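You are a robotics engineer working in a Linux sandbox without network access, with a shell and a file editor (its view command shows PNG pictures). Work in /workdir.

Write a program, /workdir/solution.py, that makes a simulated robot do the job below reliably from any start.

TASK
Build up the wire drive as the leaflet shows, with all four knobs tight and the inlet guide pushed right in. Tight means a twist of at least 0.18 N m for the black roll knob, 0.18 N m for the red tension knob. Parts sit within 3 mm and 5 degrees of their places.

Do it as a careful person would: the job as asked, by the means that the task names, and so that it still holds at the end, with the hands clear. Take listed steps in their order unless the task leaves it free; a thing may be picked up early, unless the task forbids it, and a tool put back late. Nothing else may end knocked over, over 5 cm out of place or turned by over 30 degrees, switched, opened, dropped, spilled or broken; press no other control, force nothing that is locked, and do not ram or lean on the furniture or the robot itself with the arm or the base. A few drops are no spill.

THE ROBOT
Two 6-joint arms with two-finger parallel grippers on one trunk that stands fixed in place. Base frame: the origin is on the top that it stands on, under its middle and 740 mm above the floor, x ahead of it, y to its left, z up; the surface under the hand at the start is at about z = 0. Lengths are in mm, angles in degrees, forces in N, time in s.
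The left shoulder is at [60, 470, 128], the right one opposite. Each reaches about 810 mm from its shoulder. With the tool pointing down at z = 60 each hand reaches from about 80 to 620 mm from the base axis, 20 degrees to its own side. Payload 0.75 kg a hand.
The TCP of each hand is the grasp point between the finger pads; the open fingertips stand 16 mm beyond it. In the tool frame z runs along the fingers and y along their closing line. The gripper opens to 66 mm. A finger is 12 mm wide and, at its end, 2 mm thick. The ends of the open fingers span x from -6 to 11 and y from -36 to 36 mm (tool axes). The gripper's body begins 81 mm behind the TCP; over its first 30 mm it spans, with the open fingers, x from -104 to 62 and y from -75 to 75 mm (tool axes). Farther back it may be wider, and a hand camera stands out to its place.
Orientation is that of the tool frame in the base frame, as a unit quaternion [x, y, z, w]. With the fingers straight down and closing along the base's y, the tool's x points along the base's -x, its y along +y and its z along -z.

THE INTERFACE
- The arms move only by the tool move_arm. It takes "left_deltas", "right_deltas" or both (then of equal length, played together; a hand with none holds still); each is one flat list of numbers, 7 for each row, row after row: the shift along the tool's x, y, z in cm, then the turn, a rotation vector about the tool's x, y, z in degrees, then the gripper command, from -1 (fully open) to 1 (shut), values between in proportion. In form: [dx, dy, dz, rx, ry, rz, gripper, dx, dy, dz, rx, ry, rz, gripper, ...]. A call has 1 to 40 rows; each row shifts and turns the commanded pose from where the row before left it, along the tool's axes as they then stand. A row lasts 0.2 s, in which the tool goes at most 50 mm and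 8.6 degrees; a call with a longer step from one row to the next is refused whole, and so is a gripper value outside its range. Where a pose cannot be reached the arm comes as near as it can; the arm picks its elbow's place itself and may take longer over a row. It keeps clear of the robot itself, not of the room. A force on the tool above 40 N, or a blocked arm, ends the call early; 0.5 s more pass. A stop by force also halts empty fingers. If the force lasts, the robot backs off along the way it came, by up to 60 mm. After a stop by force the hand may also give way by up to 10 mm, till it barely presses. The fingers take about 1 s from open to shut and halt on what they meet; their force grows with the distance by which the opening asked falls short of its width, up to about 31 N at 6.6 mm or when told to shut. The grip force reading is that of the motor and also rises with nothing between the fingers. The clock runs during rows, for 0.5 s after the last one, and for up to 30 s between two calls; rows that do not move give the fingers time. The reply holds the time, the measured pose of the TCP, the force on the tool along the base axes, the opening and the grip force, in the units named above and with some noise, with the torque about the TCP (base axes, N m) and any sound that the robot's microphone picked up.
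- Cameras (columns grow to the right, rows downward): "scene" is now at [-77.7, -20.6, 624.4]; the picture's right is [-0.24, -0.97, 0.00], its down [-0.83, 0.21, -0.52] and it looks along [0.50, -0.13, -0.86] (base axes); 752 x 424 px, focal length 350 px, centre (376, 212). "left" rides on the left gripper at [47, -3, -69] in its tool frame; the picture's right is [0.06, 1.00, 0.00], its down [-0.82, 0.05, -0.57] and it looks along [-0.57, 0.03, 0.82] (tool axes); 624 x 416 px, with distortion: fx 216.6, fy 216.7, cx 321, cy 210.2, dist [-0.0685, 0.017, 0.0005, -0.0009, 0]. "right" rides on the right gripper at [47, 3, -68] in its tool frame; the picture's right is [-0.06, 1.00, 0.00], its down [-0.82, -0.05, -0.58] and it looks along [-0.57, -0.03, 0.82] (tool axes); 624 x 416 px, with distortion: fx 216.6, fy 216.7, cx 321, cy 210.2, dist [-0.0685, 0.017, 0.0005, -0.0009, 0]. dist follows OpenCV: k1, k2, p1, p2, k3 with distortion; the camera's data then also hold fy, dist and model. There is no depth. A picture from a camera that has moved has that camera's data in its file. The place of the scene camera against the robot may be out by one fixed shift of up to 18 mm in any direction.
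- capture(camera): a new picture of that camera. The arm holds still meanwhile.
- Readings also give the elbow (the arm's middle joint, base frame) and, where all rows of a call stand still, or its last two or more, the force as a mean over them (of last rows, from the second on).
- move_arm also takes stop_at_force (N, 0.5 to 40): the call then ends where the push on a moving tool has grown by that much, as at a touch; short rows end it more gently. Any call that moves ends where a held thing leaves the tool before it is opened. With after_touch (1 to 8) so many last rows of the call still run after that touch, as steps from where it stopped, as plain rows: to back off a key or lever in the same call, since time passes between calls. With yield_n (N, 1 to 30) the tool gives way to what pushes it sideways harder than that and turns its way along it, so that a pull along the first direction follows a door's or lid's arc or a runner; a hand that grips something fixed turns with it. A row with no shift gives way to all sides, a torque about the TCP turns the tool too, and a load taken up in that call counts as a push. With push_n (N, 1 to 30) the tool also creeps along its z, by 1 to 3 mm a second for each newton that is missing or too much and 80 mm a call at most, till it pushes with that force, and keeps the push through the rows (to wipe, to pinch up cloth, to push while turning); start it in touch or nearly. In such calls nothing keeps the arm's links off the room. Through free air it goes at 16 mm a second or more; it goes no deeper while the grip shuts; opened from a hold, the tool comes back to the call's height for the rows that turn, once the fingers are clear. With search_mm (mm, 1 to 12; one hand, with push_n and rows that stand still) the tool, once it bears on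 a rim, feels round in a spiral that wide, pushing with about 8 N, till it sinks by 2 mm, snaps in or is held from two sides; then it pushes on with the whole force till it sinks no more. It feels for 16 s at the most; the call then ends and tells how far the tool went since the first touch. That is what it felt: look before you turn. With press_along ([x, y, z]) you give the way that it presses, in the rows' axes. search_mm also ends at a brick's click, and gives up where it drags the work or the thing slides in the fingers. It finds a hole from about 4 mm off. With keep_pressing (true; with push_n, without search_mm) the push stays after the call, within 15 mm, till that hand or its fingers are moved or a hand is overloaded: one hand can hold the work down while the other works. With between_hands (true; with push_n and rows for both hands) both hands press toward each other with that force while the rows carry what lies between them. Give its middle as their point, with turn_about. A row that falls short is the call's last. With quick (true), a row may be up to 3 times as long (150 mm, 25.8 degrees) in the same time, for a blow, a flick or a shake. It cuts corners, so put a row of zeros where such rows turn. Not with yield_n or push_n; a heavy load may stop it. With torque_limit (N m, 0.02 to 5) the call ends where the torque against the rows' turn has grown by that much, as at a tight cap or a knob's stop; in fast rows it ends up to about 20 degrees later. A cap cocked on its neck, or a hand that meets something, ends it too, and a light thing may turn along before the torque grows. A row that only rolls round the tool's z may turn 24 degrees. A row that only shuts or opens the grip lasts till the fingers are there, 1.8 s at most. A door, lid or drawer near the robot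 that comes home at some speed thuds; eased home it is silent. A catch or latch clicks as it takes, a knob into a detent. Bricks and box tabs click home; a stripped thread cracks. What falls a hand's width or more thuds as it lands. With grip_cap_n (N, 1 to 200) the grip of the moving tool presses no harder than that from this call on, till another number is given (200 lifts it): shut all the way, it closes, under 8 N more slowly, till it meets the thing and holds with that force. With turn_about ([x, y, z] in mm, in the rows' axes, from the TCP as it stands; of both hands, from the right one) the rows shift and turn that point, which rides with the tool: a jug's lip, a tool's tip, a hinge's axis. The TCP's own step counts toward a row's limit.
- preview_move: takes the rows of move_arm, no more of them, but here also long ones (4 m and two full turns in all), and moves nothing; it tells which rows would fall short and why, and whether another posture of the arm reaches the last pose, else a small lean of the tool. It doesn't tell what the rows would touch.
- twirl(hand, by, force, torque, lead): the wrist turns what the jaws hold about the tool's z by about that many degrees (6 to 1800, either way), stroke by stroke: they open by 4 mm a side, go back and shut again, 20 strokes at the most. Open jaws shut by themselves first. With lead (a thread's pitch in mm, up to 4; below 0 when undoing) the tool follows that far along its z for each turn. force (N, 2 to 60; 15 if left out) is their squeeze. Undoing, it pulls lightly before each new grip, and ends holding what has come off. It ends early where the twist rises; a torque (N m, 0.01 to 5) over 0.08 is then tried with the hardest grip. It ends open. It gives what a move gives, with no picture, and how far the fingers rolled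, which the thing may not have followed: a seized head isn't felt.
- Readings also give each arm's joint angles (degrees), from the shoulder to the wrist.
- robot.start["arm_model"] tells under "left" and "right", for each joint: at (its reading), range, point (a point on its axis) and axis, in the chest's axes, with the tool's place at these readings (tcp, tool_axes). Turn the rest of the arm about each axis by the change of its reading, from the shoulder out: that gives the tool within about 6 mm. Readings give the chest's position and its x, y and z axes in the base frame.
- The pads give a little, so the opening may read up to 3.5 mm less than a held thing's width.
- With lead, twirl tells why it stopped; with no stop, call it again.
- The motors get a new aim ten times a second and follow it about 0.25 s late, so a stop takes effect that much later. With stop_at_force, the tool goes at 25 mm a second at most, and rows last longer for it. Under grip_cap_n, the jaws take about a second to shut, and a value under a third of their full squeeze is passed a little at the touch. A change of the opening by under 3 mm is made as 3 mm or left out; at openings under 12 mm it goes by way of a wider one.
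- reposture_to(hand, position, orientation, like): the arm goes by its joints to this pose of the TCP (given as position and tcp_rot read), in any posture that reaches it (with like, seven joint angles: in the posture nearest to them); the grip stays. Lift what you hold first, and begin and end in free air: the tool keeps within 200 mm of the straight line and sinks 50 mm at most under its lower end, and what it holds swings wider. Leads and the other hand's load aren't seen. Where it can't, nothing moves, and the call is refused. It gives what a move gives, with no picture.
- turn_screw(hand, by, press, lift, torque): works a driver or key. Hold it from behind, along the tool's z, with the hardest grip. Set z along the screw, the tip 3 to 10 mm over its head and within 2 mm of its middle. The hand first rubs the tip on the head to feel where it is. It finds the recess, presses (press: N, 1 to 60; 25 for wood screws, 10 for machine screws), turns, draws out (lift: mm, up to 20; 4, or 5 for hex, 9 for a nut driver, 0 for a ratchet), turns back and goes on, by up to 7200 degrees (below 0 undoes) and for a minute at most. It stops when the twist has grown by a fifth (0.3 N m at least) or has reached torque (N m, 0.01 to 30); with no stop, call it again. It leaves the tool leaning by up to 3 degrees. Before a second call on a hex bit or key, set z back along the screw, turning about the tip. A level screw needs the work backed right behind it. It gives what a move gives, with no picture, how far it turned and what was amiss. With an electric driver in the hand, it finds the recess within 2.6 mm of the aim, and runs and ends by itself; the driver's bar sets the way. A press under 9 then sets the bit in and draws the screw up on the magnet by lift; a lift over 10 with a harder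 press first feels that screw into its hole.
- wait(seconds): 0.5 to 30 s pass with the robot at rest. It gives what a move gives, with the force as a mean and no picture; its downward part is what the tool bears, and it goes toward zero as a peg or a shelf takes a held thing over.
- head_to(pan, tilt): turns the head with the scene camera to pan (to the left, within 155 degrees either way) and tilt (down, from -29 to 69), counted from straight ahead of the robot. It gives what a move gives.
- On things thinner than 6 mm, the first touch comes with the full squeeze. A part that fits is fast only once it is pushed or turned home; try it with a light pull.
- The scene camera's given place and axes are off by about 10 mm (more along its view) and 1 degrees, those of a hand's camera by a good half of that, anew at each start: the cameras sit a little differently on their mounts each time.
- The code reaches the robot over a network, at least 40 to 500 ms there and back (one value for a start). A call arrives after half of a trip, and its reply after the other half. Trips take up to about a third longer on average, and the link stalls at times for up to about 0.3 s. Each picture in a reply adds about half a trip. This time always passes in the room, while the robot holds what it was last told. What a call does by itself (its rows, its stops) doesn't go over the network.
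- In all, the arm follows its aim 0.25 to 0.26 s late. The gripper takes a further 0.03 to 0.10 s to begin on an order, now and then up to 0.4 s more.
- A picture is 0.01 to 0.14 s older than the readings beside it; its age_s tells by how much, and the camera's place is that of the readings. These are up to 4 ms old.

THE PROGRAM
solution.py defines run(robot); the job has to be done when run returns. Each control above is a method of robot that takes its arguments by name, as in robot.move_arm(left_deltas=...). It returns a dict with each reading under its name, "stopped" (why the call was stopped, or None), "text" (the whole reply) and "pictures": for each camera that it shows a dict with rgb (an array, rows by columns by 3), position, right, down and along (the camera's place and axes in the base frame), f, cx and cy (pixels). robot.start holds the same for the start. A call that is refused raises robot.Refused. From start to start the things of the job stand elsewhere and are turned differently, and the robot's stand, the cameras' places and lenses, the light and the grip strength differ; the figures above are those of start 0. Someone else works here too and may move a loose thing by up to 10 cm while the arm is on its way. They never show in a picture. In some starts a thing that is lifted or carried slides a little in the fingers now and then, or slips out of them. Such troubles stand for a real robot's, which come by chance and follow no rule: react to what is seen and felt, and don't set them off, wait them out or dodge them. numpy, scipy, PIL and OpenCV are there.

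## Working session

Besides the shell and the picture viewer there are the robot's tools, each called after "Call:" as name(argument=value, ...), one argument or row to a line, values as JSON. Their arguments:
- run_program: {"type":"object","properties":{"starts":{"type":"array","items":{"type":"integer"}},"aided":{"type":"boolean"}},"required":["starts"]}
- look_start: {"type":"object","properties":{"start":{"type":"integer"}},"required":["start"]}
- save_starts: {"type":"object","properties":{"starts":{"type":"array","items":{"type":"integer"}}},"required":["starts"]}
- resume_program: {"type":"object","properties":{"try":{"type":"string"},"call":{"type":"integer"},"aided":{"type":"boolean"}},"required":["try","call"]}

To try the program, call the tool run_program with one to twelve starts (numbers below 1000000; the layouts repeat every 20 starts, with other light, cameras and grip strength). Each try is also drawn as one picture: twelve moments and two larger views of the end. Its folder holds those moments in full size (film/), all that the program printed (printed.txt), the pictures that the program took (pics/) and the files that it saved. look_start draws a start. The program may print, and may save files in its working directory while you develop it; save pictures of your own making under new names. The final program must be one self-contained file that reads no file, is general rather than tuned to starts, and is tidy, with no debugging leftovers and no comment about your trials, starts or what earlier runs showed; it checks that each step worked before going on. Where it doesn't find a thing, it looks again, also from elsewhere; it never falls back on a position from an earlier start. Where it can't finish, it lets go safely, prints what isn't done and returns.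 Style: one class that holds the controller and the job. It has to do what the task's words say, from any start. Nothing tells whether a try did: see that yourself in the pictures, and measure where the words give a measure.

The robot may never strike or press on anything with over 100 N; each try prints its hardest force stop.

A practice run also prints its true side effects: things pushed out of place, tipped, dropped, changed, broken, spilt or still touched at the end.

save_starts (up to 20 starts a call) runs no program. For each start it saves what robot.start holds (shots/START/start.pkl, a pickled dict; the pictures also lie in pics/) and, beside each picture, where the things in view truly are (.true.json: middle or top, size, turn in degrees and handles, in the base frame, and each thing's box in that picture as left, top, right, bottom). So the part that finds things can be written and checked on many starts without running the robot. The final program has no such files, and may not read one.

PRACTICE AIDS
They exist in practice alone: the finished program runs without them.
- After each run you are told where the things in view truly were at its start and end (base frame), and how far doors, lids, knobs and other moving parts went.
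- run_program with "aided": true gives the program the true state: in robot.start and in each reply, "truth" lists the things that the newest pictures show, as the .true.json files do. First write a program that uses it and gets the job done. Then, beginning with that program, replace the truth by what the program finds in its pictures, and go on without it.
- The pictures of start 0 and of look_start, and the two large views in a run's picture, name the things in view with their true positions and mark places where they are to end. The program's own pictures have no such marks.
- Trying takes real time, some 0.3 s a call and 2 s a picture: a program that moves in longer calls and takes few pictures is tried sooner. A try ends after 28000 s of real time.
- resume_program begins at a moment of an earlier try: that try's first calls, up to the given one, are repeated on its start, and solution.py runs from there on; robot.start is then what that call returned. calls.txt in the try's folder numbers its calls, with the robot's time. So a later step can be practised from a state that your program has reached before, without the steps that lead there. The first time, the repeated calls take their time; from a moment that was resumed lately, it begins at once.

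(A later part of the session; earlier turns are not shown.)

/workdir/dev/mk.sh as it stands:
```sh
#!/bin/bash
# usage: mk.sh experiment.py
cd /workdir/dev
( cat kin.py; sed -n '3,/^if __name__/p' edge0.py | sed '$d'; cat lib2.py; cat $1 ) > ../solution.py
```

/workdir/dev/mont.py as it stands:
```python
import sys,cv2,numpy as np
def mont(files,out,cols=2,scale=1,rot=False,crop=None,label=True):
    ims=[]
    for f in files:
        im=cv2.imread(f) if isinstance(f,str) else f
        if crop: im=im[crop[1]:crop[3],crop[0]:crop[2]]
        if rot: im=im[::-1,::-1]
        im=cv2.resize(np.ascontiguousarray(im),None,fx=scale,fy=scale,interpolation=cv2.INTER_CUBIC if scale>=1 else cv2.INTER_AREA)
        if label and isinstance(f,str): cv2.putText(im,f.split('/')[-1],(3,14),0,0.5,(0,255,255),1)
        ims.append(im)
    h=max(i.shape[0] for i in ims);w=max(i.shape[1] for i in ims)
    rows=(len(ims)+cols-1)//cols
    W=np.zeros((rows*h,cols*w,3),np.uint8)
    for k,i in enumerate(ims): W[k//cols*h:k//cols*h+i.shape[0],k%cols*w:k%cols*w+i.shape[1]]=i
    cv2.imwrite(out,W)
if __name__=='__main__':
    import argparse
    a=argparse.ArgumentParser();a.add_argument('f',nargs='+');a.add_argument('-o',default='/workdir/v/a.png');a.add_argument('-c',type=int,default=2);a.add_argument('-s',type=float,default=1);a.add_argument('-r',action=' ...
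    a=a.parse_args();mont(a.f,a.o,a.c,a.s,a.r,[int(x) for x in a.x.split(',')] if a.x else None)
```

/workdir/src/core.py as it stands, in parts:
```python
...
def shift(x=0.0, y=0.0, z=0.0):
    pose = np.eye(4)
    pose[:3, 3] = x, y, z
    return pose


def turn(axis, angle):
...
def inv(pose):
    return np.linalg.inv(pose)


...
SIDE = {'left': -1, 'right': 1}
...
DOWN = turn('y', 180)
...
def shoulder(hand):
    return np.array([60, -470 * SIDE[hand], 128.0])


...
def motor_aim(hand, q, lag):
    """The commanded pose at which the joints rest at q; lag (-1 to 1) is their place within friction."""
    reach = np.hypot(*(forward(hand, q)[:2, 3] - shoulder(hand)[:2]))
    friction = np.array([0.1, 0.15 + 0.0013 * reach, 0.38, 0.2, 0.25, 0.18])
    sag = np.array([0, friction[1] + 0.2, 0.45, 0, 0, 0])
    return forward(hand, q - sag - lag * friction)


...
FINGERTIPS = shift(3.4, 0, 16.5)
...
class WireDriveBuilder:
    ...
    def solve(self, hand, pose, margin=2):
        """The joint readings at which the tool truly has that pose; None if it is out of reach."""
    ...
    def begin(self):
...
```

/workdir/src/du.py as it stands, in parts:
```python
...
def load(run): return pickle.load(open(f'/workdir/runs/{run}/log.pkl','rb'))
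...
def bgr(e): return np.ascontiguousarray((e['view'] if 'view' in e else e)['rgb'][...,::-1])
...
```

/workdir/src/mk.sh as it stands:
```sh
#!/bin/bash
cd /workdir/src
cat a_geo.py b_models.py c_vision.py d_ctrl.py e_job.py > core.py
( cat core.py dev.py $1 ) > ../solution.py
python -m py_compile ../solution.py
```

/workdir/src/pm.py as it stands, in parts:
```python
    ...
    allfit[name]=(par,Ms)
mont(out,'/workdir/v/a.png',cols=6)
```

```bash
cd /workdir/runs/012_start6; sed 's/ *$//' printed.txt | grep -v '^fingers' | cut -c1-420 | head -190
```

```text
[('pressure arm', array([ 248.78, -397.33]), np.float64(0.83)), ('pressure arm', array([ 447.21, -425.78]), np.float64(0.8)), ('gear', array([ 33.5, 126. ]), np.float64(0.83)), ('centre guide', array([99., 80.]), np.float64(0.83)), ('gear', array([247., 170.]), np.float64(0.77)), ('inlet guide', array([112.7 , 231.32]), np.float64(0.75)), ('black knob', array([ 265.5, -197.5]), np.float64(0.64)), ('red knob', array([
  #3 drive left 0.71 innov [-16.49 -21.2   -5.45  -0.32  -1.88  -7.06] W [236.3  -48.76  -0.05  -2.24]
  #4 drive left 0.73 innov [ 3.9   1.04 -0.71  0.78 -0.34  0.22] W [236.84 -50.71  -0.29   1.  ]
  #5 drive left 0.74 innov [ 1.52 -0.31  0.54  0.08 -0.03  0.16] W [237.63 -49.43   0.01   0.76]
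  #6 drive left 0.67 innov [ 0.13 -0.3   0.46  0.02 -0.13  0.03] W [237.65 -49.99  -0.11   0.53]
  #7 drive left 0.71 innov [-0.59 -0.17  0.31  0.09  0.02  0.06] W [237.91 -50.24   0.14   0.51]
  #8 drive left 0.81 innov [ 0.19  0.56 -0.01  0.11 -0.02  0.07] W [238.16 -50.18   0.03   0.71]
  #9 drive left 0.71 innov [ 0.36  0.03 -0.45 -0.01 -0.09 -0.09] W [238.22 -50.11   0.     0.74]
  #12 drive right 0.78 innov [ 0.58  5.67 -3.38  0.44 -0.26  1.96] W [238.5  -50.03  -0.03   0.78]
  #13 drive right 0.85 innov [ 1.29 -0.43 -0.31 -0.08 -0.11 -0.13] W [240.27 -49.45  -0.19   0.97]
  #14 drive right 0.87 innov [ 0.94  0.43  1.43  0.27 -0.48 -0.17] W [236.6  -50.58  -0.18   0.49]
  #15 drive right 0.85 innov [ 0.03 -0.69  0.34 -0.05  0.04 -0.04] W [236.02 -50.76  -0.29   0.39]
  #16 drive right 0.91 innov [-0.55 -0.02  0.87 -0.02  0.02  0.01] W [236.31 -50.52  -0.09   0.39]
  #17 drive right 0.85 innov [ 0.26 -0.85  0.03 -0.16  0.    0.01] W [235.68 -50.63  -0.13   0.25]
  #18 drive right 0.76 innov [ 0.4   0.09  0.12 -0.02 -0.09 -0.04] W [235.72 -50.59  -0.14   0.24]
  #19 drive right 0.83 innov [ 1.36 -0.64 -1.12 -0.13  0.   -0.03] W [236.72 -50.02  -0.66   0.15]
== STEP centre guide [ 0.  0. 50.] t=147
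no plan
== STEP gear [-20.5  40.   52. ] t=147
  plan left 0.0 grip [  3.4   0.   29.    0.  180.    0. ]
   loose gear score 0.79 share 0.71 [227.41 155.19   0.91] 0
   at grasp [-1.52 -1.06 -0.4   0.24 -0.3  -0.06]
   held gear share 0.68 [ 0.76  0.11  0.5  -0.16 -0.52  0.09] w 21.4
   held gear share 0.53 [-0.02  0.06 -0.04  0.1   0.25  0.05] w 21.4
  #22 drive left 0.73 innov [0.69 0.49 0.33 0.04 0.   0.09] W [236.95 -50.09  -0.58   0.1 ]
   hover [-3.59 -0.46 38.8   0.51  0.15  0.  ]
   held gear share 0.53 [ 0.02  0.04  0.01  0.07 -0.05  0.03] w 21.4
  #23 drive left 0.71 innov [ 0.58  0.34  0.13 -0.01 -0.01  0.11] W [237.08 -50.11  -0.57   0.08]
   hover [ 1.37  0.38 34.92 -0.02 -0.26  0.  ]
   held gear share 0.52 [-0.02  0.02  0.08 -0.06  0.27  0.01] w 21.4
  #24 drive left 0.69 innov [0.45 0.28 0.11 0.02 0.01 0.09] W [237.18 -50.15  -0.55   0.06]
   hover [-0.64  0.08 34.13  0.12  0.34 -0.  ]
   before [-0.24 -0.34 35.13 -0.12 -0.07  0.  ] [0.6, -4.3, -1.5]
    [move_arm t=218.0] ['stopped: stopped in row 2 (left hand): it sank and bears again, or is held from two sides; the commanded pose is now the measured one', 'the left tool went since the first touch: [-0.8, -0.7, -2.9]', 'stopped in row 2 (left hand): it sank and bears again, or is held from two sides; the commanded pose is now the measured one']
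   pressed [-1.64 -1.49 20.95 -0.63  0.67 -0.72] [-1.2, 1.4, -0.5]
   held gear share 0.42 [-0.95 -0.02 -1.61 -0.04  0.32 -0.02] w 21.3
   opened [-1.11 -2.03 21.99 -0.81  1.05 -0.7 ] [1.4, -5.5, 0.3]
  #26 drive left 0.71 innov [-0.08  0.33 -0.4   0.05 -0.08  0.07] W [237.12 -50.15  -0.49   0.08]
   seated [-0.7  -0.23  1.56 -0.   -0.28 -0.  ] 0.61
== STEP gear [-20.5 -40.   52. ] t=222
no plan
== STEP feed roll [-20.5  40.   63. ] t=222
no plan
== STEP feed roll [-20.5 -40.   63. ] t=222
  plan right 2.4 grip [ -6.95   0.    20.79   0.   144.     0.  ]
   loose feed roll score 0.26 share 0.00 [ 383. -166.   -0.] 0
  plan right 0.0 grip [  3.4   0.   19.    0.  180.    0. ]
   loose feed roll score 0.83 share 0.87 [ 361.83 -186.01    0.67] 0
   at grasp [ 0.24  0.01 -1.45 -0.23  0.04  0.1 ]
   held feed roll share 0.87 [ 0.47 -0.04 -0.41 -0.23 -1.48 -0.02] w 38.9
   held feed roll share 0.86 [ 0.14  0.06 -0.31  0.21  0.02  0.04] w 38.9
  #30 drive right 0.84 innov [ 0.24 -0.35  0.1   0.05 -0.06 -0.03] W [237.21 -50.13  -0.45   0.1 ]
   hover [ 0.1  -0.72 30.07 -0.22 -1.43 -0.  ]
   held feed roll share 0.87 [-0.01  0.04 -0.02  0.12 -0.03  0.03] w 38.9
  #31 drive right 0.87 innov [ 0.18 -0.51 -0.17 -0.05 -0.04 -0.05] W [237.26 -50.11  -0.32   0.13]
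   hover [ 0.12  1.43 24.71  0.31 -0.04  0.  ]
   held feed roll share 0.88 [-0.02 -0.01  0.   -0.04  0.05 -0.01] w 38.9
  #32 drive right 0.90 innov [ 0.12 -0.13  0.04  0.01 -0.05  0.  ] W [237.31 -50.1   -0.32   0.14]
   hover [-1.35  1.19 22.23  0.36  0.06 -0.  ]
   before [ 0.04  0.14 22.72  0.38 -0.1  -0.23] [0.9, 3.5, -3.4]
    [move_arm t=345.4] ['the right tool went since the first touch: [-0.7, -2.3, -3.7]']
   pressed [  2.06  -1.32 -14.58   0.16  -1.77  -0.64] [0.0, -5.9, 11.2]
   held feed roll share 0.80 [ 0.25  0.11 -1.69  0.27 -0.02  0.08] w 38.9
   opened [  2.24   3.12 -13.89  -0.1   -1.8   -0.23] [-3.0, -5.4, 9.8]
  #34 drive right 0.90 innov [ 0.2  -0.6   0.16 -0.06 -0.03 -0.07] W [237.39 -50.04  -0.12   0.16]
   seated [-0.46  0.04 -0.26  0.16 -0.08  0.  ] 0.16
== STEP black knob [-20.5  40.   76.7] t=350
  plan right 0.0 grip [ -0.    0.   25.5   0.  180.    0. ]
   loose black knob score 0.19 share 0.01 [ 259.53 -203.63   -0.01] 0
  plan right 0.0 grip [ -0.    0.   25.5   0.  180.    0. ]
   loose black knob score 0.80 share 0.54 [ 273.94 -270.15    0.25] 0
   at grasp [-0.14 -0.15  0.79  0.34  0.04 -0.1 ]
   held black knob share 0.61 [ 0.09 -0.04  0.32  0.02  0.28 -0.  ] w 28.2
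   held black knob share 0.61 [ 0.02 -0.04 -0.1   0.03  0.03 -0.  ] w 28.2
  #38 drive right 0.93 innov [ 0.28 -0.14 -0.01  0.06 -0.02  0.02] W [237.32 -50.03  -0.11   0.14]
   hover [-4.21 -0.71 10.57  0.14  0.24 -0.  ]
   held black knob share 0.60 [ 0.09  0.01 -0.14 -0.03  0.19  0.  ] w 28.2
  #39 drive right 0.94 innov [ 0.13  0.02 -0.19  0.08 -0.06 -0.  ] W [237.27 -50.05  -0.17   0.13]
   hover [-0.07 -0.11 11.49  0.16  0.24 -0.  ]
   held black knob share 0.58 [ 0.02  0.   -0.06 -0.02  0.1   0.  ] w 28.2
  #40 drive right 0.92 innov [ 0.24 -0.16 -0.15  0.03 -0.03  0.03] W [237.2  -50.06  -0.15   0.12]
   hover [-2.55  0.49 11.44  0.09  0.09  0.  ]
   before [-0.19 -1.14  8.54 -0.25 -0.04 -0.23] [2.0, 7.3, -1.3]
    [move_arm t=423.9] ['the right tool went since the first touch: [-0.5, 0.2, -1.3]']
   pressed [-1.05 -0.1   4.64 -0.43 -1.44 -2.42] [2.6, -3.1, -1.4]
   held black knob share 0.66 [ 0.09  0.12 -0.93 -0.07 -1.55  0.01] w 28.2
    [twirl t=491.9] ['fingers rolled: 367.0', 'strokes: 7']
   twirled [ -0.31  -0.64  10.74  -1.4   -2.86 -78.54] _wrist_force: [1.9, 5.1, 0.8]
right_mean force: [1.6, 4.28, 1.24]
right_moment: [-0.13, 0.04, 0.03]
right_width: 65.9
right_grasp_force: 0.0
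right_joint angles: [71.5, 28.6, 0.0, 72.0, -1.1, 80.4, 147.1]
right_elbow: [122.0, -284.2, 363.2]
chest position: [-0.0, 0.1, 128.2]
chest axes: [[1.0, 0.0, 0.0], [0.0, 1.0, 0.0], [0.0, 0.0, 1.0]]
head pan, tilt: [-0.1, 59.9]
strokes: 7 65.9
    [twirl t=552.6] ['fingers rolled: 900.0', 'strokes: 6']
   twirled [  0.19  -1.19   7.03  -1.51  -2.6  -76.16]  45.0
    [twirl t=621.2] ['fingers rolled: 599.0', 'strokes: 7']
   twirled [ -0.13   0.27   7.04  -1.77  -2.55 -88.3 ]  65.8
    [twirl t=657.0] ['stopped: the twist at the wrist rose to the torque asked for', 'fingers rolled: 351.0', 'strokes: 4']
   twirled [ -0.52  -0.33   6.15  -1.64  -1.66 -19.88]  44.3
  #46 drive right 0.84 innov [ 0.13 -0.13  0.02  0.01 -0.04  0.03] W [237.19 -50.06  -0.14   0.12]
   seated [-0.5   0.31 -2.26 -0.18 -0.14  0.  ] 0.42
== STEP black knob [-20.5 -40.   76.7] t=660
  plan right 0.0 grip [ -0.    0.   25.5   0.  180.    0. ]
   loose black knob score 0.76 share 0.48 [ 243.1  -211.07    0.24] 0
   at grasp [-1.34 -1.54 -0.72  0.09 -0.1  -0.54]
   held black knob share 0.57 [ 0.27  0.04 -0.25 -0.04  0.    0.01] w 28.6
   held black knob share 0.55 [ 0.01  0.    0.23  0.02  0.02 -0.  ] w 28.6
  #49 drive right 0.85 innov [ 0.18 -0.23  0.17  0.03 -0.04 -0.02] W [237.23 -50.05  -0.11   0.13]
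   hover [ 0.39 -0.97 12.59  0.22  0.06  0.  ]
   held black knob share 0.56 [ 0.01  0.01 -0.06  0.    0.13  0.  ] w 28.6
  #50 drive right 0.88 innov [-0.01 -0.13  0.1   0.01 -0.04  0.05] W [237.24 -50.04  -0.09   0.13]
   hover [-1.96 -0.54 10.02 -0.12  0.41  0.  ]
   held black knob share 0.58 [ 0.17 -0.01  0.01 -0.01 -0.25 -0.  ] w 28.5
  #51 drive right 0.89 innov [-0.22  0.04  0.15  0.04 -0.06  0.01] W [237.19 -50.04  -0.11   0.12]
   hover [ 0.17 -0.08  8.36 -0.22 -0.52 -0.  ]
   before [ 0.17 -0.08  8.36 -0.22 -0.52 -0.  ] [0.9, 3.0, -3.0]
    [move_arm t=718.1] ['stopped: stopped in row 2 (right hand): it sank and bears again, or is held from two sides; the commanded pose is now the measured one', 'the right tool went since the first touch: [-2.0, -2.4, -3.5]', 'stopped in row 2 (right hand): it sank and bears again, or is held from two sides; the commanded pose is now the measured one']
   pressed [-0.16  0.13  5.3   0.83 -1.05 -0.8 ] [0.4, 2.0, 2.0]
   held black knob share 0.57 [-0.09 -0.14 -0.23  0.09 -0.04 -0.04] w 28.5
    [twirl t=779.1] ['fingers rolled: 990.0', 'strokes: 7']
   twirled [  0.59   2.77   2.37   1.51  -0.46 -87.84] wrist_force: [1.2, 1.7, 0.7]
right_mean force: [0.64, 1.48, 0.13]
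right_moment: [-0.13, 0.02, 0.04]
right_width: 44.2
right_grasp_force: 0.0
right_joint angles: [67.8, 13.1, 0.0, 97.2, -0.8, 67.9, 153.2]
right_elbow: [108.0, -353.0, 406.9]
chest position: [-0.0, 0.1, 128.2]
chest axes: [[1.0, 0.0, 0.0], [0.0, 1.0, 0.0], [0.0, 0.0, 1.0]]
head pan, tilt: [-0.1, 59.9]
strokes: 7 44.2
    [twirl t=839.8] ['fingers rolled: 900.0', 'strokes: 6']
   twirled [  0.27   2.38  -1.84   1.88  -0.57 -85.49]  44.2
    [twirl t=882.2] ['stopped: the twist at the wrist rose to the torque asked for', 'fingers rolled: 281.0', 'strokes: 4']
   twirled [-0.79 -1.09 -2.91  0.38 -1.69 32.45]  65.9
  #56 drive right 0.81 innov [ 0.02 -0.11 -0.12  0.   -0.03 -0.02] W [237.2  -50.04  -0.11   0.11]
   seated [-0.88 -0.43 -1.39  0.02 -0.26 -0.  ] 0.59
== STEP pressure arm [44. 40. 50.] t=885
  plan right 0.8 grip [   0.    -21.6    21.5  -127.28  127.28    0.  ]
   loose pressure arm score 0.18 share 0.13 [ 441.14 -436.09    0.38] 176
no plan
== STEP pressure arm [ 44. -40.  50.] t=901
  plan right 2.6 grip [ -0.    21.6   21.5  127.28 127.28  -0.  ]
   loose pressure arm score 0.75 share 0.96 [ 224.86 -405.89    0.93] -22
   at grasp [-1.07 -1.18 -0.28  0.06 -0.23 -0.02]
   held pressure arm share 0.98 [-3.52  0.01  0.14 -0.1   0.1  -0.44] w 23.8
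   held pressure arm share 0.98 [-0.15  0.03  0.32 -0.17 -0.48 -0.04] w 23.8
  #60 drive right 0.67 innov [ 0.41 -0.    0.02  0.02 -0.01 -0.02] W [237.2  -50.08  -0.15   0.13]
   hover [-2.1  -2.6  33.56 -0.66 -0.22  0.64]
   held pressure arm share 0.95 [ 0.03 -0.04  0.04 -0.04 -0.51  0.03] w 23.8
  #61 drive right 0.68 innov [ 0.09 -0.2  -0.02  0.02 -0.02  0.01] W [237.13 -50.11  -0.15   0.13]
   hover [-1.32  0.23 36.89 -0.55  0.42  0.27]
   held pressure arm share 0.95 [ 0.04  0.01 -0.04 -0.12 -0.03  0.05] w 23.8
  #62 drive right 0.70 innov [-0.03  0.05  0.02  0.   -0.01  0.02] W [237.15 -50.11  -0.16   0.13]
   hover [ 0.55 -0.17 33.36  0.17 -0.09 -0.04]
   before [-0.63 -0.76 33.28 -0.08  0.31  0.37] [-3.1, -3.7, -1.8]
    [move_arm t=956.9] ['stopped: stopped in row 2 (right hand): it sank and bears again, or is held from two sides; the commanded pose is now the measured one', 'the right tool went since the first touch: [-0.2, 0.1, -24.7]', 'stopped in row 2 (right hand): it sank and bears again, or is held from two sides; the commanded pose is now the measured one']
   pressed [0.52 0.76 0.41 0.01 0.23 0.21] [-1.2, -1.5, -0.1]
   held pressure arm share 0.81 [-0.11 -0.04 -0.25 -0.15 -0.63  0.71] w 23.8
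   opened [ 0.24  0.49  1.03 -0.63  0.09 -0.5 ] [-1.4, -1.2, 0.0]
  #64 drive right 0.78 innov [ 0.13  0.11  0.02 -0.   -0.02 -0.03] W [237.18 -50.11  -0.18   0.13]
   seated [-0.09  0.88  2.17 -1.11 -0.02 -0.48] 0.78
== STEP red knob [44. 63. 72.] t=961
  plan right 0.0 grip [ -0.    0.   26.5   0.  180.    0. ]
   loose red knob score 0.68 share 0.72 [ 149.54 -198.71    0.11] 0
   at grasp [ 2.38  0.29  0.54  0.06  0.48 -0.31]
   held red knob share 0.83 [-1.35  0.2   0.07  0.01  1.8  -0.08] w 25.3
   held red knob share 0.79 [-0.1   0.1   0.2  -0.02  0.02 -0.06] w 25.4
  #67 drive right 0.71 innov [-0.26  0.3   0.06 -0.   -0.06 -0.03] W [237.34 -50.08  -0.18   0.16]
   hover [ 0.95 -2.06 13.55 -0.28  2.01  0.  ]
   held red knob share 0.85 [-0.28 -0.04  0.37 -0.05 -0.42  0.03] w 25.4
  #68 drive right 0.73 innov [-0.15  0.01  0.17 -0.   -0.05  0.07] W [237.38 -50.08  -0.21   0.17]
   hover [ 2.38  2.44 11.7   0.18 -0.7  -0.  ]
   held red knob share 0.85 [-0.07 -0.04  0.24 -0.14 -0.9   0.03] w 25.4
  #69 drive right 0.70 innov [ 0.01 -0.08  0.19 -0.03 -0.01 -0.05] W [237.38 -50.07  -0.22   0.16]
   hover [-0.85 -1.48 10.3  -0.37 -0.74 -0.  ]
   before [ 1.34  0.74 10.96  0.07 -0.15  0.01] [-1.6, -3.7, -0.1]
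    [move_arm t=1020.6] ['stopped: stopped in row 2 (right hand): it sank and bears again, or is held from two sides; the commanded pose is now the measured one', 'the right tool went since the first touch: [-2.2, -2.7, -4.0]', 'stopped in row 2 (right hand): it sank and bears again, or is held from two sides; the commanded pose is now the measured one']
   pressed [ 0.49  0.2   6.67  0.78 -0.82 -0.11] [-1.3, -4.2, -4.5]
   held red knob share 0.75 [-0.62  0.19 -0.31  0.09  1.43 -0.13] w 25.3
    [twirl t=1071.7] ['stopped: the arm has no room for the strokes', 'fingers rolled: 373.0', 'strokes: 7']
   twirled [  0.98  -4.25   6.69   2.27   0.91 -86.44] : [0.3, -0.3, -0.5]
right_moment: [0.05, -0.01, 0.03]
right_width: 25.9
right_grasp_force: 21.1
```

```bash
cd /workdir/runs/012_start6; sed 's/ *$//' printed.txt | grep -v '^fingers' | cut -c1-420 | tail -n +191 | grep -v '^right_\|^chest\|^head'; python - <<'E'
import pickle
L=pickle.load(open('log.pkl','rb'))
for e in L:
    if e['kind']=='twirl': print(e['r']['text'][:330].replace('\n',' | '))
E
```

```text
strokes: 7
stopped: the arm has no room for the strokes 25.9
    [twirl t=1134.9] ['fingers rolled: 319.0', 'strokes: 7']
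   twirled [  0.76  -4.5    5.94   1.74   0.8  -83.85]  40.3
    [twirl t=1202.2] ['fingers rolled: 582.0', 'strokes: 7']
   twirled [  0.59  -3.53  -0.85   1.84   0.46 -90.5 ]  39.4
    [twirl t=1263.1] ['fingers rolled: 495.0', 'strokes: 7']
   twirled [  0.69  -4.17  -9.65   1.7    0.6  -89.69]  40.0
  #75 drive right 0.86 innov [ 0.22 -0.15  0.02 -0.03 -0.05 -0.  ] W [237.35 -50.06  -0.21   0.15]
   seated [-0.1  -0.18  1.01  0.59  0.07 -0.  ] 0.64
== STEP red knob [ 44. -63.  72.] t=1266
no plan
== STEP inlet guide [ 0. 98. 61.] t=1266
  plan left 2.1 grip [   0.     19.55   18.85  119.27 -119.27   15.7 ]
   loose inlet guide score 0.76 share 0.85 [ 98.52 218.51  -0.19] -29
   at grasp [0.29 0.34 0.1  0.09 0.09 0.42]
   held inlet guide share 0.91 [ 0.07 -0.06 -0.28 -0.03 -0.06  0.42] w 17.1
   held inlet guide share 0.80 [ 0.01  0.03  0.04  0.05 -0.29 -0.19] w 17.1
  #78 drive left 0.75 innov [ 0.51 -0.07 -0.38 -0.03  0.03  0.04] W [237.63 -50.09  -0.33   0.1 ]
   hover [ 0.3  34.41 -0.59  0.75  0.43  0.22]
   held inlet guide share 0.83 [-0.08  0.01  0.09  0.04 -0.05  0.1 ] w 17.1
  #79 drive left 0.71 innov [ 0.47 -0.04 -0.06 -0.03  0.01  0.03] W [237.75 -50.08  -0.37   0.07]
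   hover [-0.38 33.21 -0.42 -0.21 -0.31 -0.09]
   held inlet guide share 0.83 [ 0.1   0.04 -0.19  0.01  0.03  0.02] w 17.1
  #80 drive left 0.70 innov [ 0.5  -0.07  0.04 -0.02 -0.    0.01] W [237.83 -50.04  -0.39   0.04]
   hover [-2.17 31.03 -1.4   0.04  0.4  -0.12]
   before [-0.47 29.7   2.35 -0.48  0.15  0.22] [1.1, -1.3, -4.0]
    [move_arm t=1343.0] ['the left tool went since the first touch: [1.0, -10.2, 1.8]']
   pressed [ 1.85 18.95  6.47  1.29  1.09  0.69] [-1.8, 15.8, 2.2]
   held inlet guide share 0.26 [ 0.14  0.12 -0.28 -0.16  0.45  0.48] w 15.0
   opened [-7.65  6.59 10.3  -1.01  1.2  -0.41] [-1.9, 2.5, -0.6]
  #82 drive left 0.91 innov [ 0.05  0.05 -0.06 -0.02 -0.03  0.03] W [237.81 -50.03  -0.4    0.05]
   seated [-0.33  0.86  0.17  0.1  -0.06  0.04] 0.14
END
time_s: 491.9 | left_position: [252.6, 371.5, 240.7] | left_tcp_rot: [0.051, 0.999, 0.011, 0.015] | left_wrist_force: [-0.2, 1.2, -0.6] | left_mean force: [0.05, 0.08, -0.03] | left_moment: [0.01, -0.01, -0.01] | left_width: 31.4 | left_grasp_force: 0.1 | left_joint angles: [28.9, -27.7, 0.0, 114.1, -2.0, 92.6, 22.9] | left_elbow: [-16.0, 512.1, 
time_s: 552.6 | left_position: [252.6, 371.5, 240.7] | left_tcp_rot: [0.051, 0.999, 0.011, 0.015] | left_wrist_force: [0.0, 0.0, 0.4] | left_mean force: [0.03, 0.12, 0.06] | left_moment: [-0.01, 0.03, 0.01] | left_width: 31.4 | left_grasp_force: 0.0 | left_joint angles: [28.9, -27.7, 0.0, 114.1, -2.0, 92.6, 22.8] | left_elbow: [-16.0, 512.1, 421.
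time_s: 621.2 | left_position: [252.6, 371.5, 240.7] | left_tcp_rot: [0.051, 0.999, 0.011, 0.015] | left_wrist_force: [-0.2, 0.5, -0.7] | left_mean force: [0.01, 0.21, -0.18] | left_moment: [-0.01, 0.01, -0.01] | left_width: 31.4 | left_grasp_force: 0.1 | left_joint angles: [28.9, -27.7, 0.0, 114.1, -2.0, 92.6, 22.8] | left_elbow: [-16.0, 512.1, 
time_s: 657.0 | left_position: [252.6, 371.5, 240.7] | left_tcp_rot: [0.051, 0.999, 0.011, 0.015] | left_wrist_force: [-0.7, 0.6, 0.5] | left_mean force: [0.23, 0.0, -0.03] | left_moment: [0.0, 0.01, -0.02] | left_width: 31.4 | left_grasp_force: 0.1 | left_joint angles: [28.9, -27.7, 0.0, 114.1, -2.0, 92.6, 22.8] | left_elbow: [-16.0, 512.1, 421.
time_s: 779.1 | left_position: [252.6, 371.5, 240.7] | left_tcp_rot: [0.051, 0.999, 0.011, 0.015] | left_wrist_force: [0.0, 0.2, -0.3] | left_mean force: [0.06, 0.09, 0.11] | left_moment: [0.03, -0.05, 0.01] | left_width: 31.4 | left_grasp_force: 0.0 | left_joint angles: [28.9, -27.7, 0.0, 114.1, -2.0, 92.6, 22.8] | left_elbow: [-16.0, 512.1, 421
time_s: 839.8 | left_position: [252.6, 371.5, 240.7] | left_tcp_rot: [0.051, 0.999, 0.011, 0.015] | left_wrist_force: [0.2, 0.1, 0.1] | left_mean force: [-0.11, 0.14, 0.08] | left_moment: [0.01, -0.02, -0.02] | left_width: 31.4 | left_grasp_force: 0.1 | left_joint angles: [28.9, -27.7, 0.0, 114.1, -2.0, 92.6, 22.8] | left_elbow: [-16.0, 512.1, 42
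time_s: 882.2 | left_position: [252.6, 371.5, 240.7] | left_tcp_rot: [0.051, 0.999, 0.011, 0.015] | left_wrist_force: [0.3, -0.1, -0.1] | left_mean force: [0.09, -0.09, -0.1] | left_moment: [-0.01, 0.03, -0.03] | left_width: 31.4 | left_grasp_force: 0.2 | left_joint angles: [28.9, -27.7, 0.0, 114.1, -2.0, 92.6, 22.8] | left_elbow: [-16.0, 512.1, 
time_s: 1071.7 | left_position: [252.6, 371.5, 240.7] | left_tcp_rot: [0.051, 0.999, 0.011, 0.015] | left_wrist_force: [0.5, 0.2, 1.9] | left_moment: [-0.04, 0.01, -0.04] | left_width: 31.4 | left_grasp_force: 0.0 | left_joint angles: [28.9, -27.7, 0.0, 114.1, -2.0, 92.6, 22.8] | left_elbow: [-16.0, 512.1, 421.1] | right_position: [283.2, 13.8, 1
time_s: 1134.9 | left_position: [252.6, 371.5, 240.7] | left_tcp_rot: [0.051, 0.999, 0.011, 0.015] | left_wrist_force: [0.3, 0.7, -0.4] | left_mean force: [0.13, 0.07, -0.17] | left_moment: [0.0, -0.01, -0.01] | left_width: 31.4 | left_grasp_force: 0.2 | left_joint angles: [28.9, -27.7, 0.0, 114.1, -2.0, 92.6, 22.8] | left_elbow: [-16.0, 512.1, 4
time_s: 1202.2 | left_position: [252.6, 371.5, 240.7] | left_tcp_rot: [0.051, 0.999, 0.011, 0.015] | left_wrist_force: [0.1, -0.5, 0.4] | left_mean force: [0.1, 0.2, 0.07] | left_moment: [0.0, -0.02, 0.01] | left_width: 31.4 | left_grasp_force: 0.2 | left_joint angles: [28.9, -27.7, 0.0, 114.1, -2.0, 92.6, 22.8] | left_elbow: [-16.0, 512.1, 421.1
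time_s: 1263.1 | left_position: [252.6, 371.5, 240.7] | left_tcp_rot: [0.051, 0.999, 0.011, 0.015] | left_wrist_force: [-0.1, -0.1, 0.9] | left_mean force: [0.31, -0.07, 0.03] | left_moment: [-0.01, 0.01, -0.01] | left_width: 31.4 | left_grasp_force: 0.0 | left_joint angles: [28.9, -27.7, 0.0, 114.1, -2.0, 92.6, 22.8] | left_elbow: [-16.0, 512.1,
```

View /workdir/runs/012_start6/film.png

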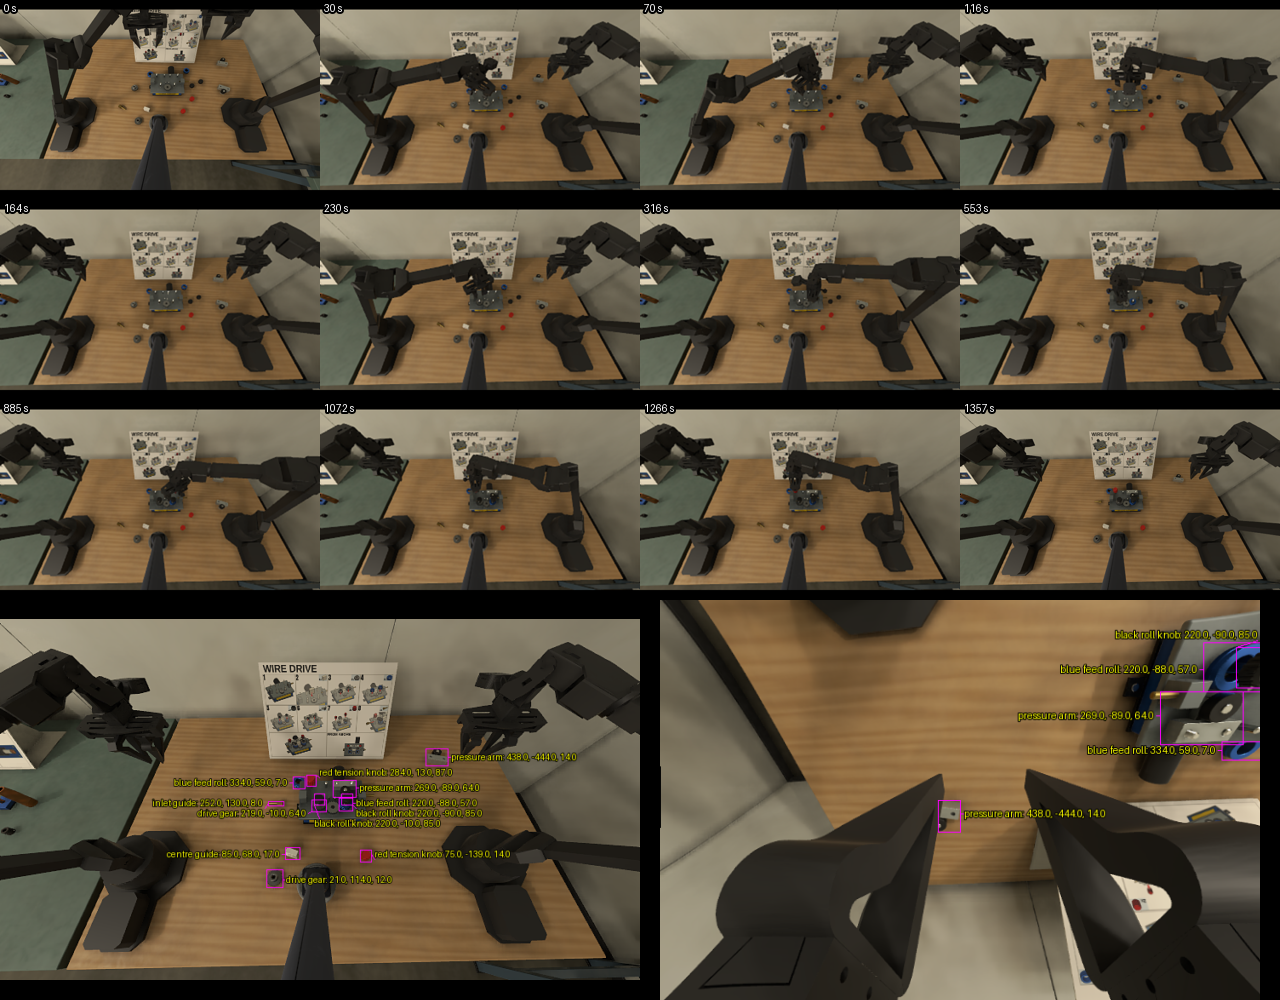

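```bash
cd /workdir/src; cat > t.py <<'E'
from du import *
L=load('012_start6'); P=[e for e in L if e['kind']=='pic']
t=P[-1]['truth']; print(type(t), list(t) if isinstance(t,dict) else '')
for x in (t['things'] if isinstance(t,dict) else t):
    if 'knob' in x['name'] or 'gear' in x['name']: print(x)
for e in L:
    if e['kind']=='twirl':
        r=e['r']; print({k:v for k,v in r.items() if k.startswith('right_') and k[6:] in('position','moment','joint angles','width') or k in('stopped','fingers rolled','strokes')})
i=[k for k,e in enumerate(L) if e['kind']=='twirl'][0]; print(L[i-2]['r']['text'][-900:])
ims=[]
for k in (23,25,26,41,42,45,46,62,63,64,80,81): 
    im=bgr(P[k])[::-1,::-1][40:340,130:490]; im=cv2.resize((255*(im/255.)**.7).astype(np.uint8),None,fx=1.3,fy=1.3,interpolation=cv2.INTER_CUBIC); cv2.putText(im,str(k),(5,20),0,.7,(0,255,255),2); ims.append(im)
mont(ims,'/workdir/v/a.png',cols=4)
E
rm -f ../v/a.png; python t.py; ls ../runs/012_start6/pics | head -5; tail -3 ../runs/012_start6/calls.txt | cut -c1-200
```

```text
<class 'list'> 
{'name': 'drive gear', 'centre': [219.0, -10.0, 64.0], 'size': [43.0, 43.0, 23.0], 'yaw': 8.0, 'tilt': 0, 'foot_top_z': [52.0, 75.0]}
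{'name': 'drive gear', 'centre': [21.0, 114.0, 12.0], 'size': [43.0, 43.0, 23.0], 'yaw': -134.0, 'tilt': 0, 'foot_top_z': [0.0, 23.0]}
{'name': 'black roll knob', 'centre': [220.0, -90.0, 85.0], 'size': [30.0, 30.0, 20.0], 'yaw': 78.0, 'tilt': 0, 'foot_top_z': [75.0, 95.0]}
{'name': 'red tension knob', 'centre': [75.0, -139.0, 14.0], 'size': [27.0, 27.0, 28.0], 'yaw': -48.0, 'tilt': 0, 'foot_top_z': [0.0, 28.0]}
{'name': 'black roll knob', 'centre': [220.0, -10.0, 85.0], 'size': [30.0, 30.0, 20.0], 'yaw': 176.0, 'tilt': 0, 'foot_top_z': [75.0, 95.0]}
{'name': 'red tension knob', 'centre': [284.0, 13.0, 87.0], 'size': [27.0, 27.0, 28.0], 'yaw': 31.0, 'tilt': 0, 'foot_top_z': [73.0, 101.0]}
{'stopped': None, 'right_position': [218.1, -8.8, 108.1], 'right_moment': [-0.13, 0.04, 0.03], 'right_width': 65.9, 'right_joint angles': [71.5, 28.6, 0.0, 72.0, -1.1, 80.4, 147.1], 'fingers rolled': 367.0, 'strokes': 7}
{'stopped': None, 'right_position': [218.7, -9.4, 104.4], 'right_moment': [0.17, -0.01, 0.01], 'right_width': 45.0, 'right_joint angles': [71.3, 28.7, 0.0, 72.6, -0.8, 79.7, 144.5], 'fingers rolled': 900.0, 'strokes': 6}
{'stopped': None, 'right_position': [218.5, -7.9, 104.4], 'right_moment': [0.03, -0.01, 0.0], 'right_width': 65.8, 'right_joint angles': [71.3, 29.2, 0.0, 71.8, -0.6, 80.2, 156.6], 'fingers rolled': 599.0, 'strokes': 7}
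{'stopped': 'the twist at the wrist rose to the torque asked for', 'right_position': [218.1, -8.5, 103.5], 'right_moment': [0.16, 0.03, 0.0], 'right_width': 44.3, 'right_joint angles': [71.4, 29.1, 0.0, 72.0, -0.8, 80.2, 88.3], 'fingers rolled': 351.0, 'strokes': 4}
{'stopped': None, 'right_position': [218.5, -88.2, 102.5], 'right_moment': [-0.13, 0.02, 0.04], 'right_width': 44.2, 'right_joint angles': [67.8, 13.1, 0.0, 97.2, -0.8, 67.9, 153.2], 'fingers rolled': 990.0, 'strokes': 7}
{'stopped': None, 'right_position': [218.1, -88.7, 98.3], 'right_moment': [-0.01, 0.05, -0.03], 'right_width': 44.2, 'right_joint angles': [67.9, 13.2, 0.0, 98.1, -1.0, 66.8, 151.1], 'fingers rolled': 900.0, 'strokes': 6}
{'stopped': 'the twist at the wrist rose to the torque asked for', 'right_position': [218.1, -89.4, 97.3], 'right_moment': [0.02, 0.0, 0.0], 'right_width': 65.9, 'right_joint angles': [68.0, 13.2, 0.0, 98.3, -1.2, 66.7, 33.3], 'fingers rolled': 281.0, 'strokes': 4}
{'stopped': 'the arm has no room for the strokes', 'right_position': [283.2, 13.8, 102.5], 'right_moment': [0.05, -0.01, 0.03], 'right_width': 25.9, 'right_joint angles': [65.4, 37.4, 0.0, 58.0, -0.4, 83.3, 149.4], 'fingers rolled': 373.0, 'strokes': 7}
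{'stopped': None, 'right_position': [282.9, 13.7, 101.7], 'right_moment': [-0.06, 0.0, 0.03], 'right_width': 40.3, 'right_joint angles': [65.4, 37.7, 0.0, 57.5, -0.3, 83.9, 146.7], 'fingers rolled': 319.0, 'strokes': 7}
{'stopped': None, 'right_position': [283.1, 14.8, 94.9], 'right_moment': [-0.13, 0.02, 0.01], 'right_width': 39.4, 'right_joint angles': [65.5, 38.3, 0.0, 57.9, -0.6, 83.0, 153.4], 'fingers rolled': 582.0, 'strokes': 7}
{'stopped': None, 'right_position': [283.2, 14.1, 86.1], 'right_moment': [-0.16, -0.02, -0.01], 'right_width': 40.0, 'right_joint angles': [65.4, 38.5, 0.0, 59.0, -0.4, 81.7, 152.5], 'fingers rolled': 495.0, 'strokes': 7}
t_position: [252.6, 371.4, 240.7]
left_tcp_rot: [0.05, 0.999, 0.011, 0.015]
left_wrist_force: [-0.3, -0.4, 0.8]
left_mean force: [-0.01, 0.02, -0.01]
left_moment: [0.04, 0.02, 0.0]
left_width: 31.4
left_grasp_force: 0.1
left_joint angles: [28.9, -27.7, 0.0, 114.1, -2.0, 92.6, 22.9]
left_elbow: [-16.0, 512.1, 421.1]
right_position: [217.4, -8.6, 103.0]
right_tcp_rot: [-0.006, 1.0, -0.003, 0.018]
right_wrist_force: [2.6, -3.1, -1.4]
right_mean force: [1.77, 1.67, 6.38]
right_moment: [0.45, -0.06, -0.03]
right_width: 28.2
right_grasp_force: 20.9
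right_joint angles: [72.0, 28.0, 0.0, 74.1, -2.1, 77.8, 71.7]
right_elbow: [120.0, -286.2, 365.0]
right joints allow a turn about the tool's z of: [100.0, -240.0]
the right tool went since the first touch: [-0.5, 0.2, -1.3]
chest position: [-0.0, 0.1, 128.2]
chest axes: [[1.0, 0.0, 0.0], [0.0, 1.0, 0.0], [0.0, 0.0, 1.0]]
head pan, tilt: [-0.1, 59.9]
000_left.json
000_left.png
000_right.json
000_right.png
000_scene.json
663 1348.6 s preview_move
664 1356.7 s move_arm
665 1357.1 s capture
```

View /workdir/v/a.png

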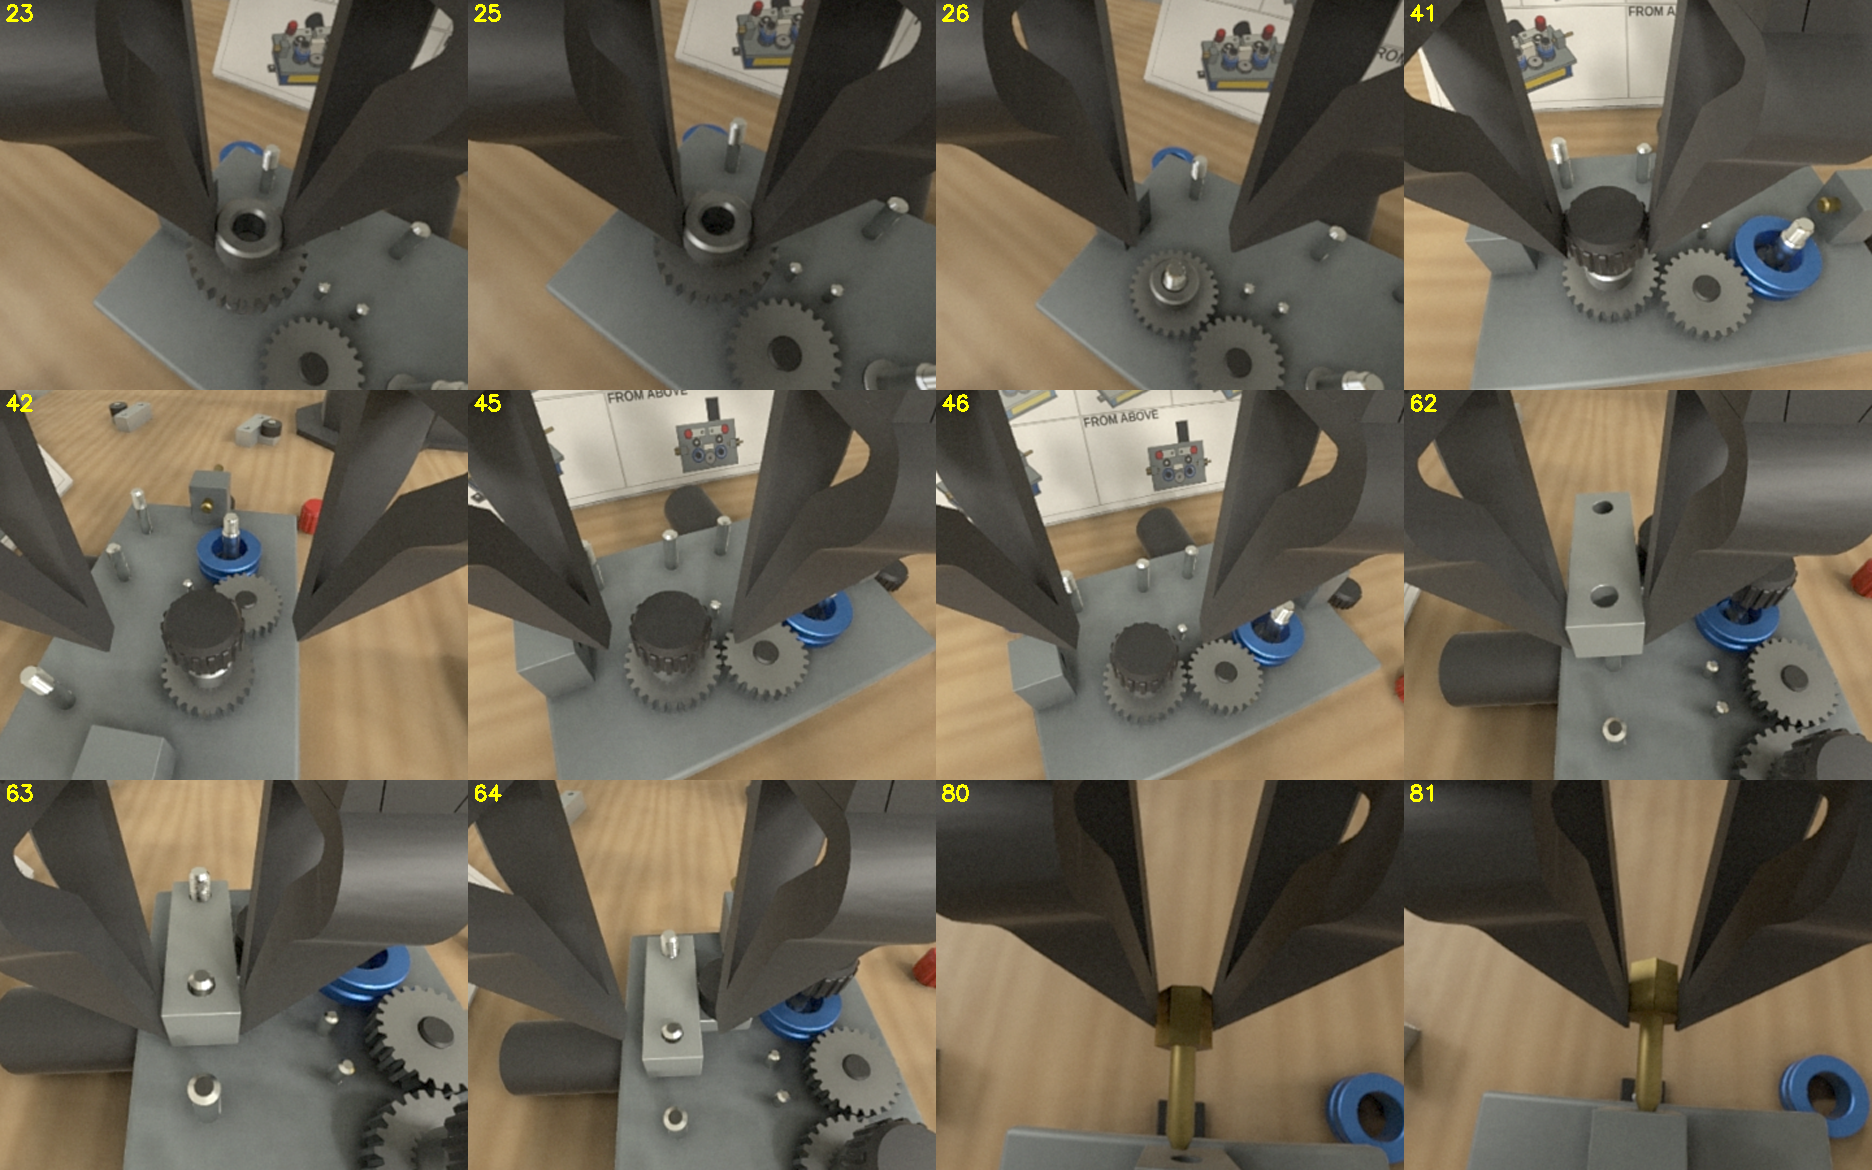

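```bash
cd /workdir/src; cat > e5.py <<'E'
def experiment(b):
    b.begin(); out = []; rng = np.random.default_rng(1)
    for h in SIDE:
        for n in range(260):
            if n % 3: a, r = rng.uniform(-30, 120), rng.uniform(70, 190); p = [r * np.sin(np.radians(a)), -SIDE[h] * r * np.cos(np.radians(a))]
            else: a, r = rng.uniform(-20, 110), rng.uniform(120, 260); p = shoulder(h)[:2] + [r * np.sin(np.radians(a)), SIDE[h] * r * np.cos(np.radians(a))]
            M = shift(*p, rng.choice([5, 15, 40, 120])) @ turn('z', rng.uniform(0, 360)) @ turn('y', rng.choice([0, 0, -12, -24, -36, 15])) @ DOWN @ inv(FINGERTIPS)
            q = b.solve(h, M, 3)
            if q is None: continue
            rows, _ = b.rows(h, [q]); rep = b.robot.preview_move(**{h + '_deltas': rows[0]})
            out.append((h, M, motor_aim(h, q, _), rep['text']))
    pickle.dump(out, open('prev.pkl', 'wb'))
E
./mk.sh e5.py
```

```text
(no output)
```

Call:
run_program(
  starts=[6],
)

```text
start 6: the program ran to its end; ended at 162 s after 495 calls; force stops 0; side effects: none; picture: runs/013_start6/film.png
truly, at the start (base frame, mm): centre guide middle [85.0, 68.0, 17.0], turned 70.0 degrees; inlet guide middle [98.0, 214.0, 8.0], turned 60.0 degrees; drive gear middle [231.0, 155.0, 12.0], turned -24.0 degrees; blue feed roll middle [364.0, -186.0, 7.0], turned 9.0 degrees; pressure arm middle [212.0, -401.0, 14.0], turned -112.0 degrees; drive gear middle [21.0, 114.0, 12.0], turned -134.0 degrees; blue feed roll middle [334.0, 59.0, 7.0], turned 36.0 degrees; pressure arm middle [438.0, -444.0, 14.0], turned 76.0 degrees; black roll knob middle [246.0, -210.0, 10.0], turned 171.0 degrees; red tension knob middle [75.0, -139.0, 14.0], turned -48.0 degrees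; black roll knob middle [277.0, -270.0, 10.0], turned -167.0 degrees; red tension knob middle [152.0, -198.0, 14.0], turned -81.0 degrees; wire drive leaflet middle [536.0, -43.0, 133.0], turned -91.0 degrees
truly, at the end (base frame, mm): centre guide middle [85.0, 68.0, 17.0], turned 70.0 degrees; inlet guide middle [98.0, 214.0, 8.0], turned 60.0 degrees; drive gear middle [231.0, 155.0, 12.0], turned -24.0 degrees; blue feed roll middle [364.0, -186.0, 7.0], turned 9.0 degrees; pressure arm middle [212.0, -401.0, 14.0], turned -112.0 degrees; drive gear middle [21.0, 114.0, 12.0], turned -134.0 degrees; blue feed roll middle [334.0, 59.0, 7.0], turned 36.0 degrees; pressure arm middle [438.0, -444.0, 14.0], turned 76.0 degrees; black roll knob middle [246.0, -210.0, 10.0], turned 171.0 degrees; red tension knob middle [75.0, -139.0, 14.0], turned -48.0 degrees; black roll knob middle [277.0, -270.0, 10.0], turned -167.0 degrees; red tension knob middle [152.0, -198.0, 14.0], turned -81.0 degrees
```

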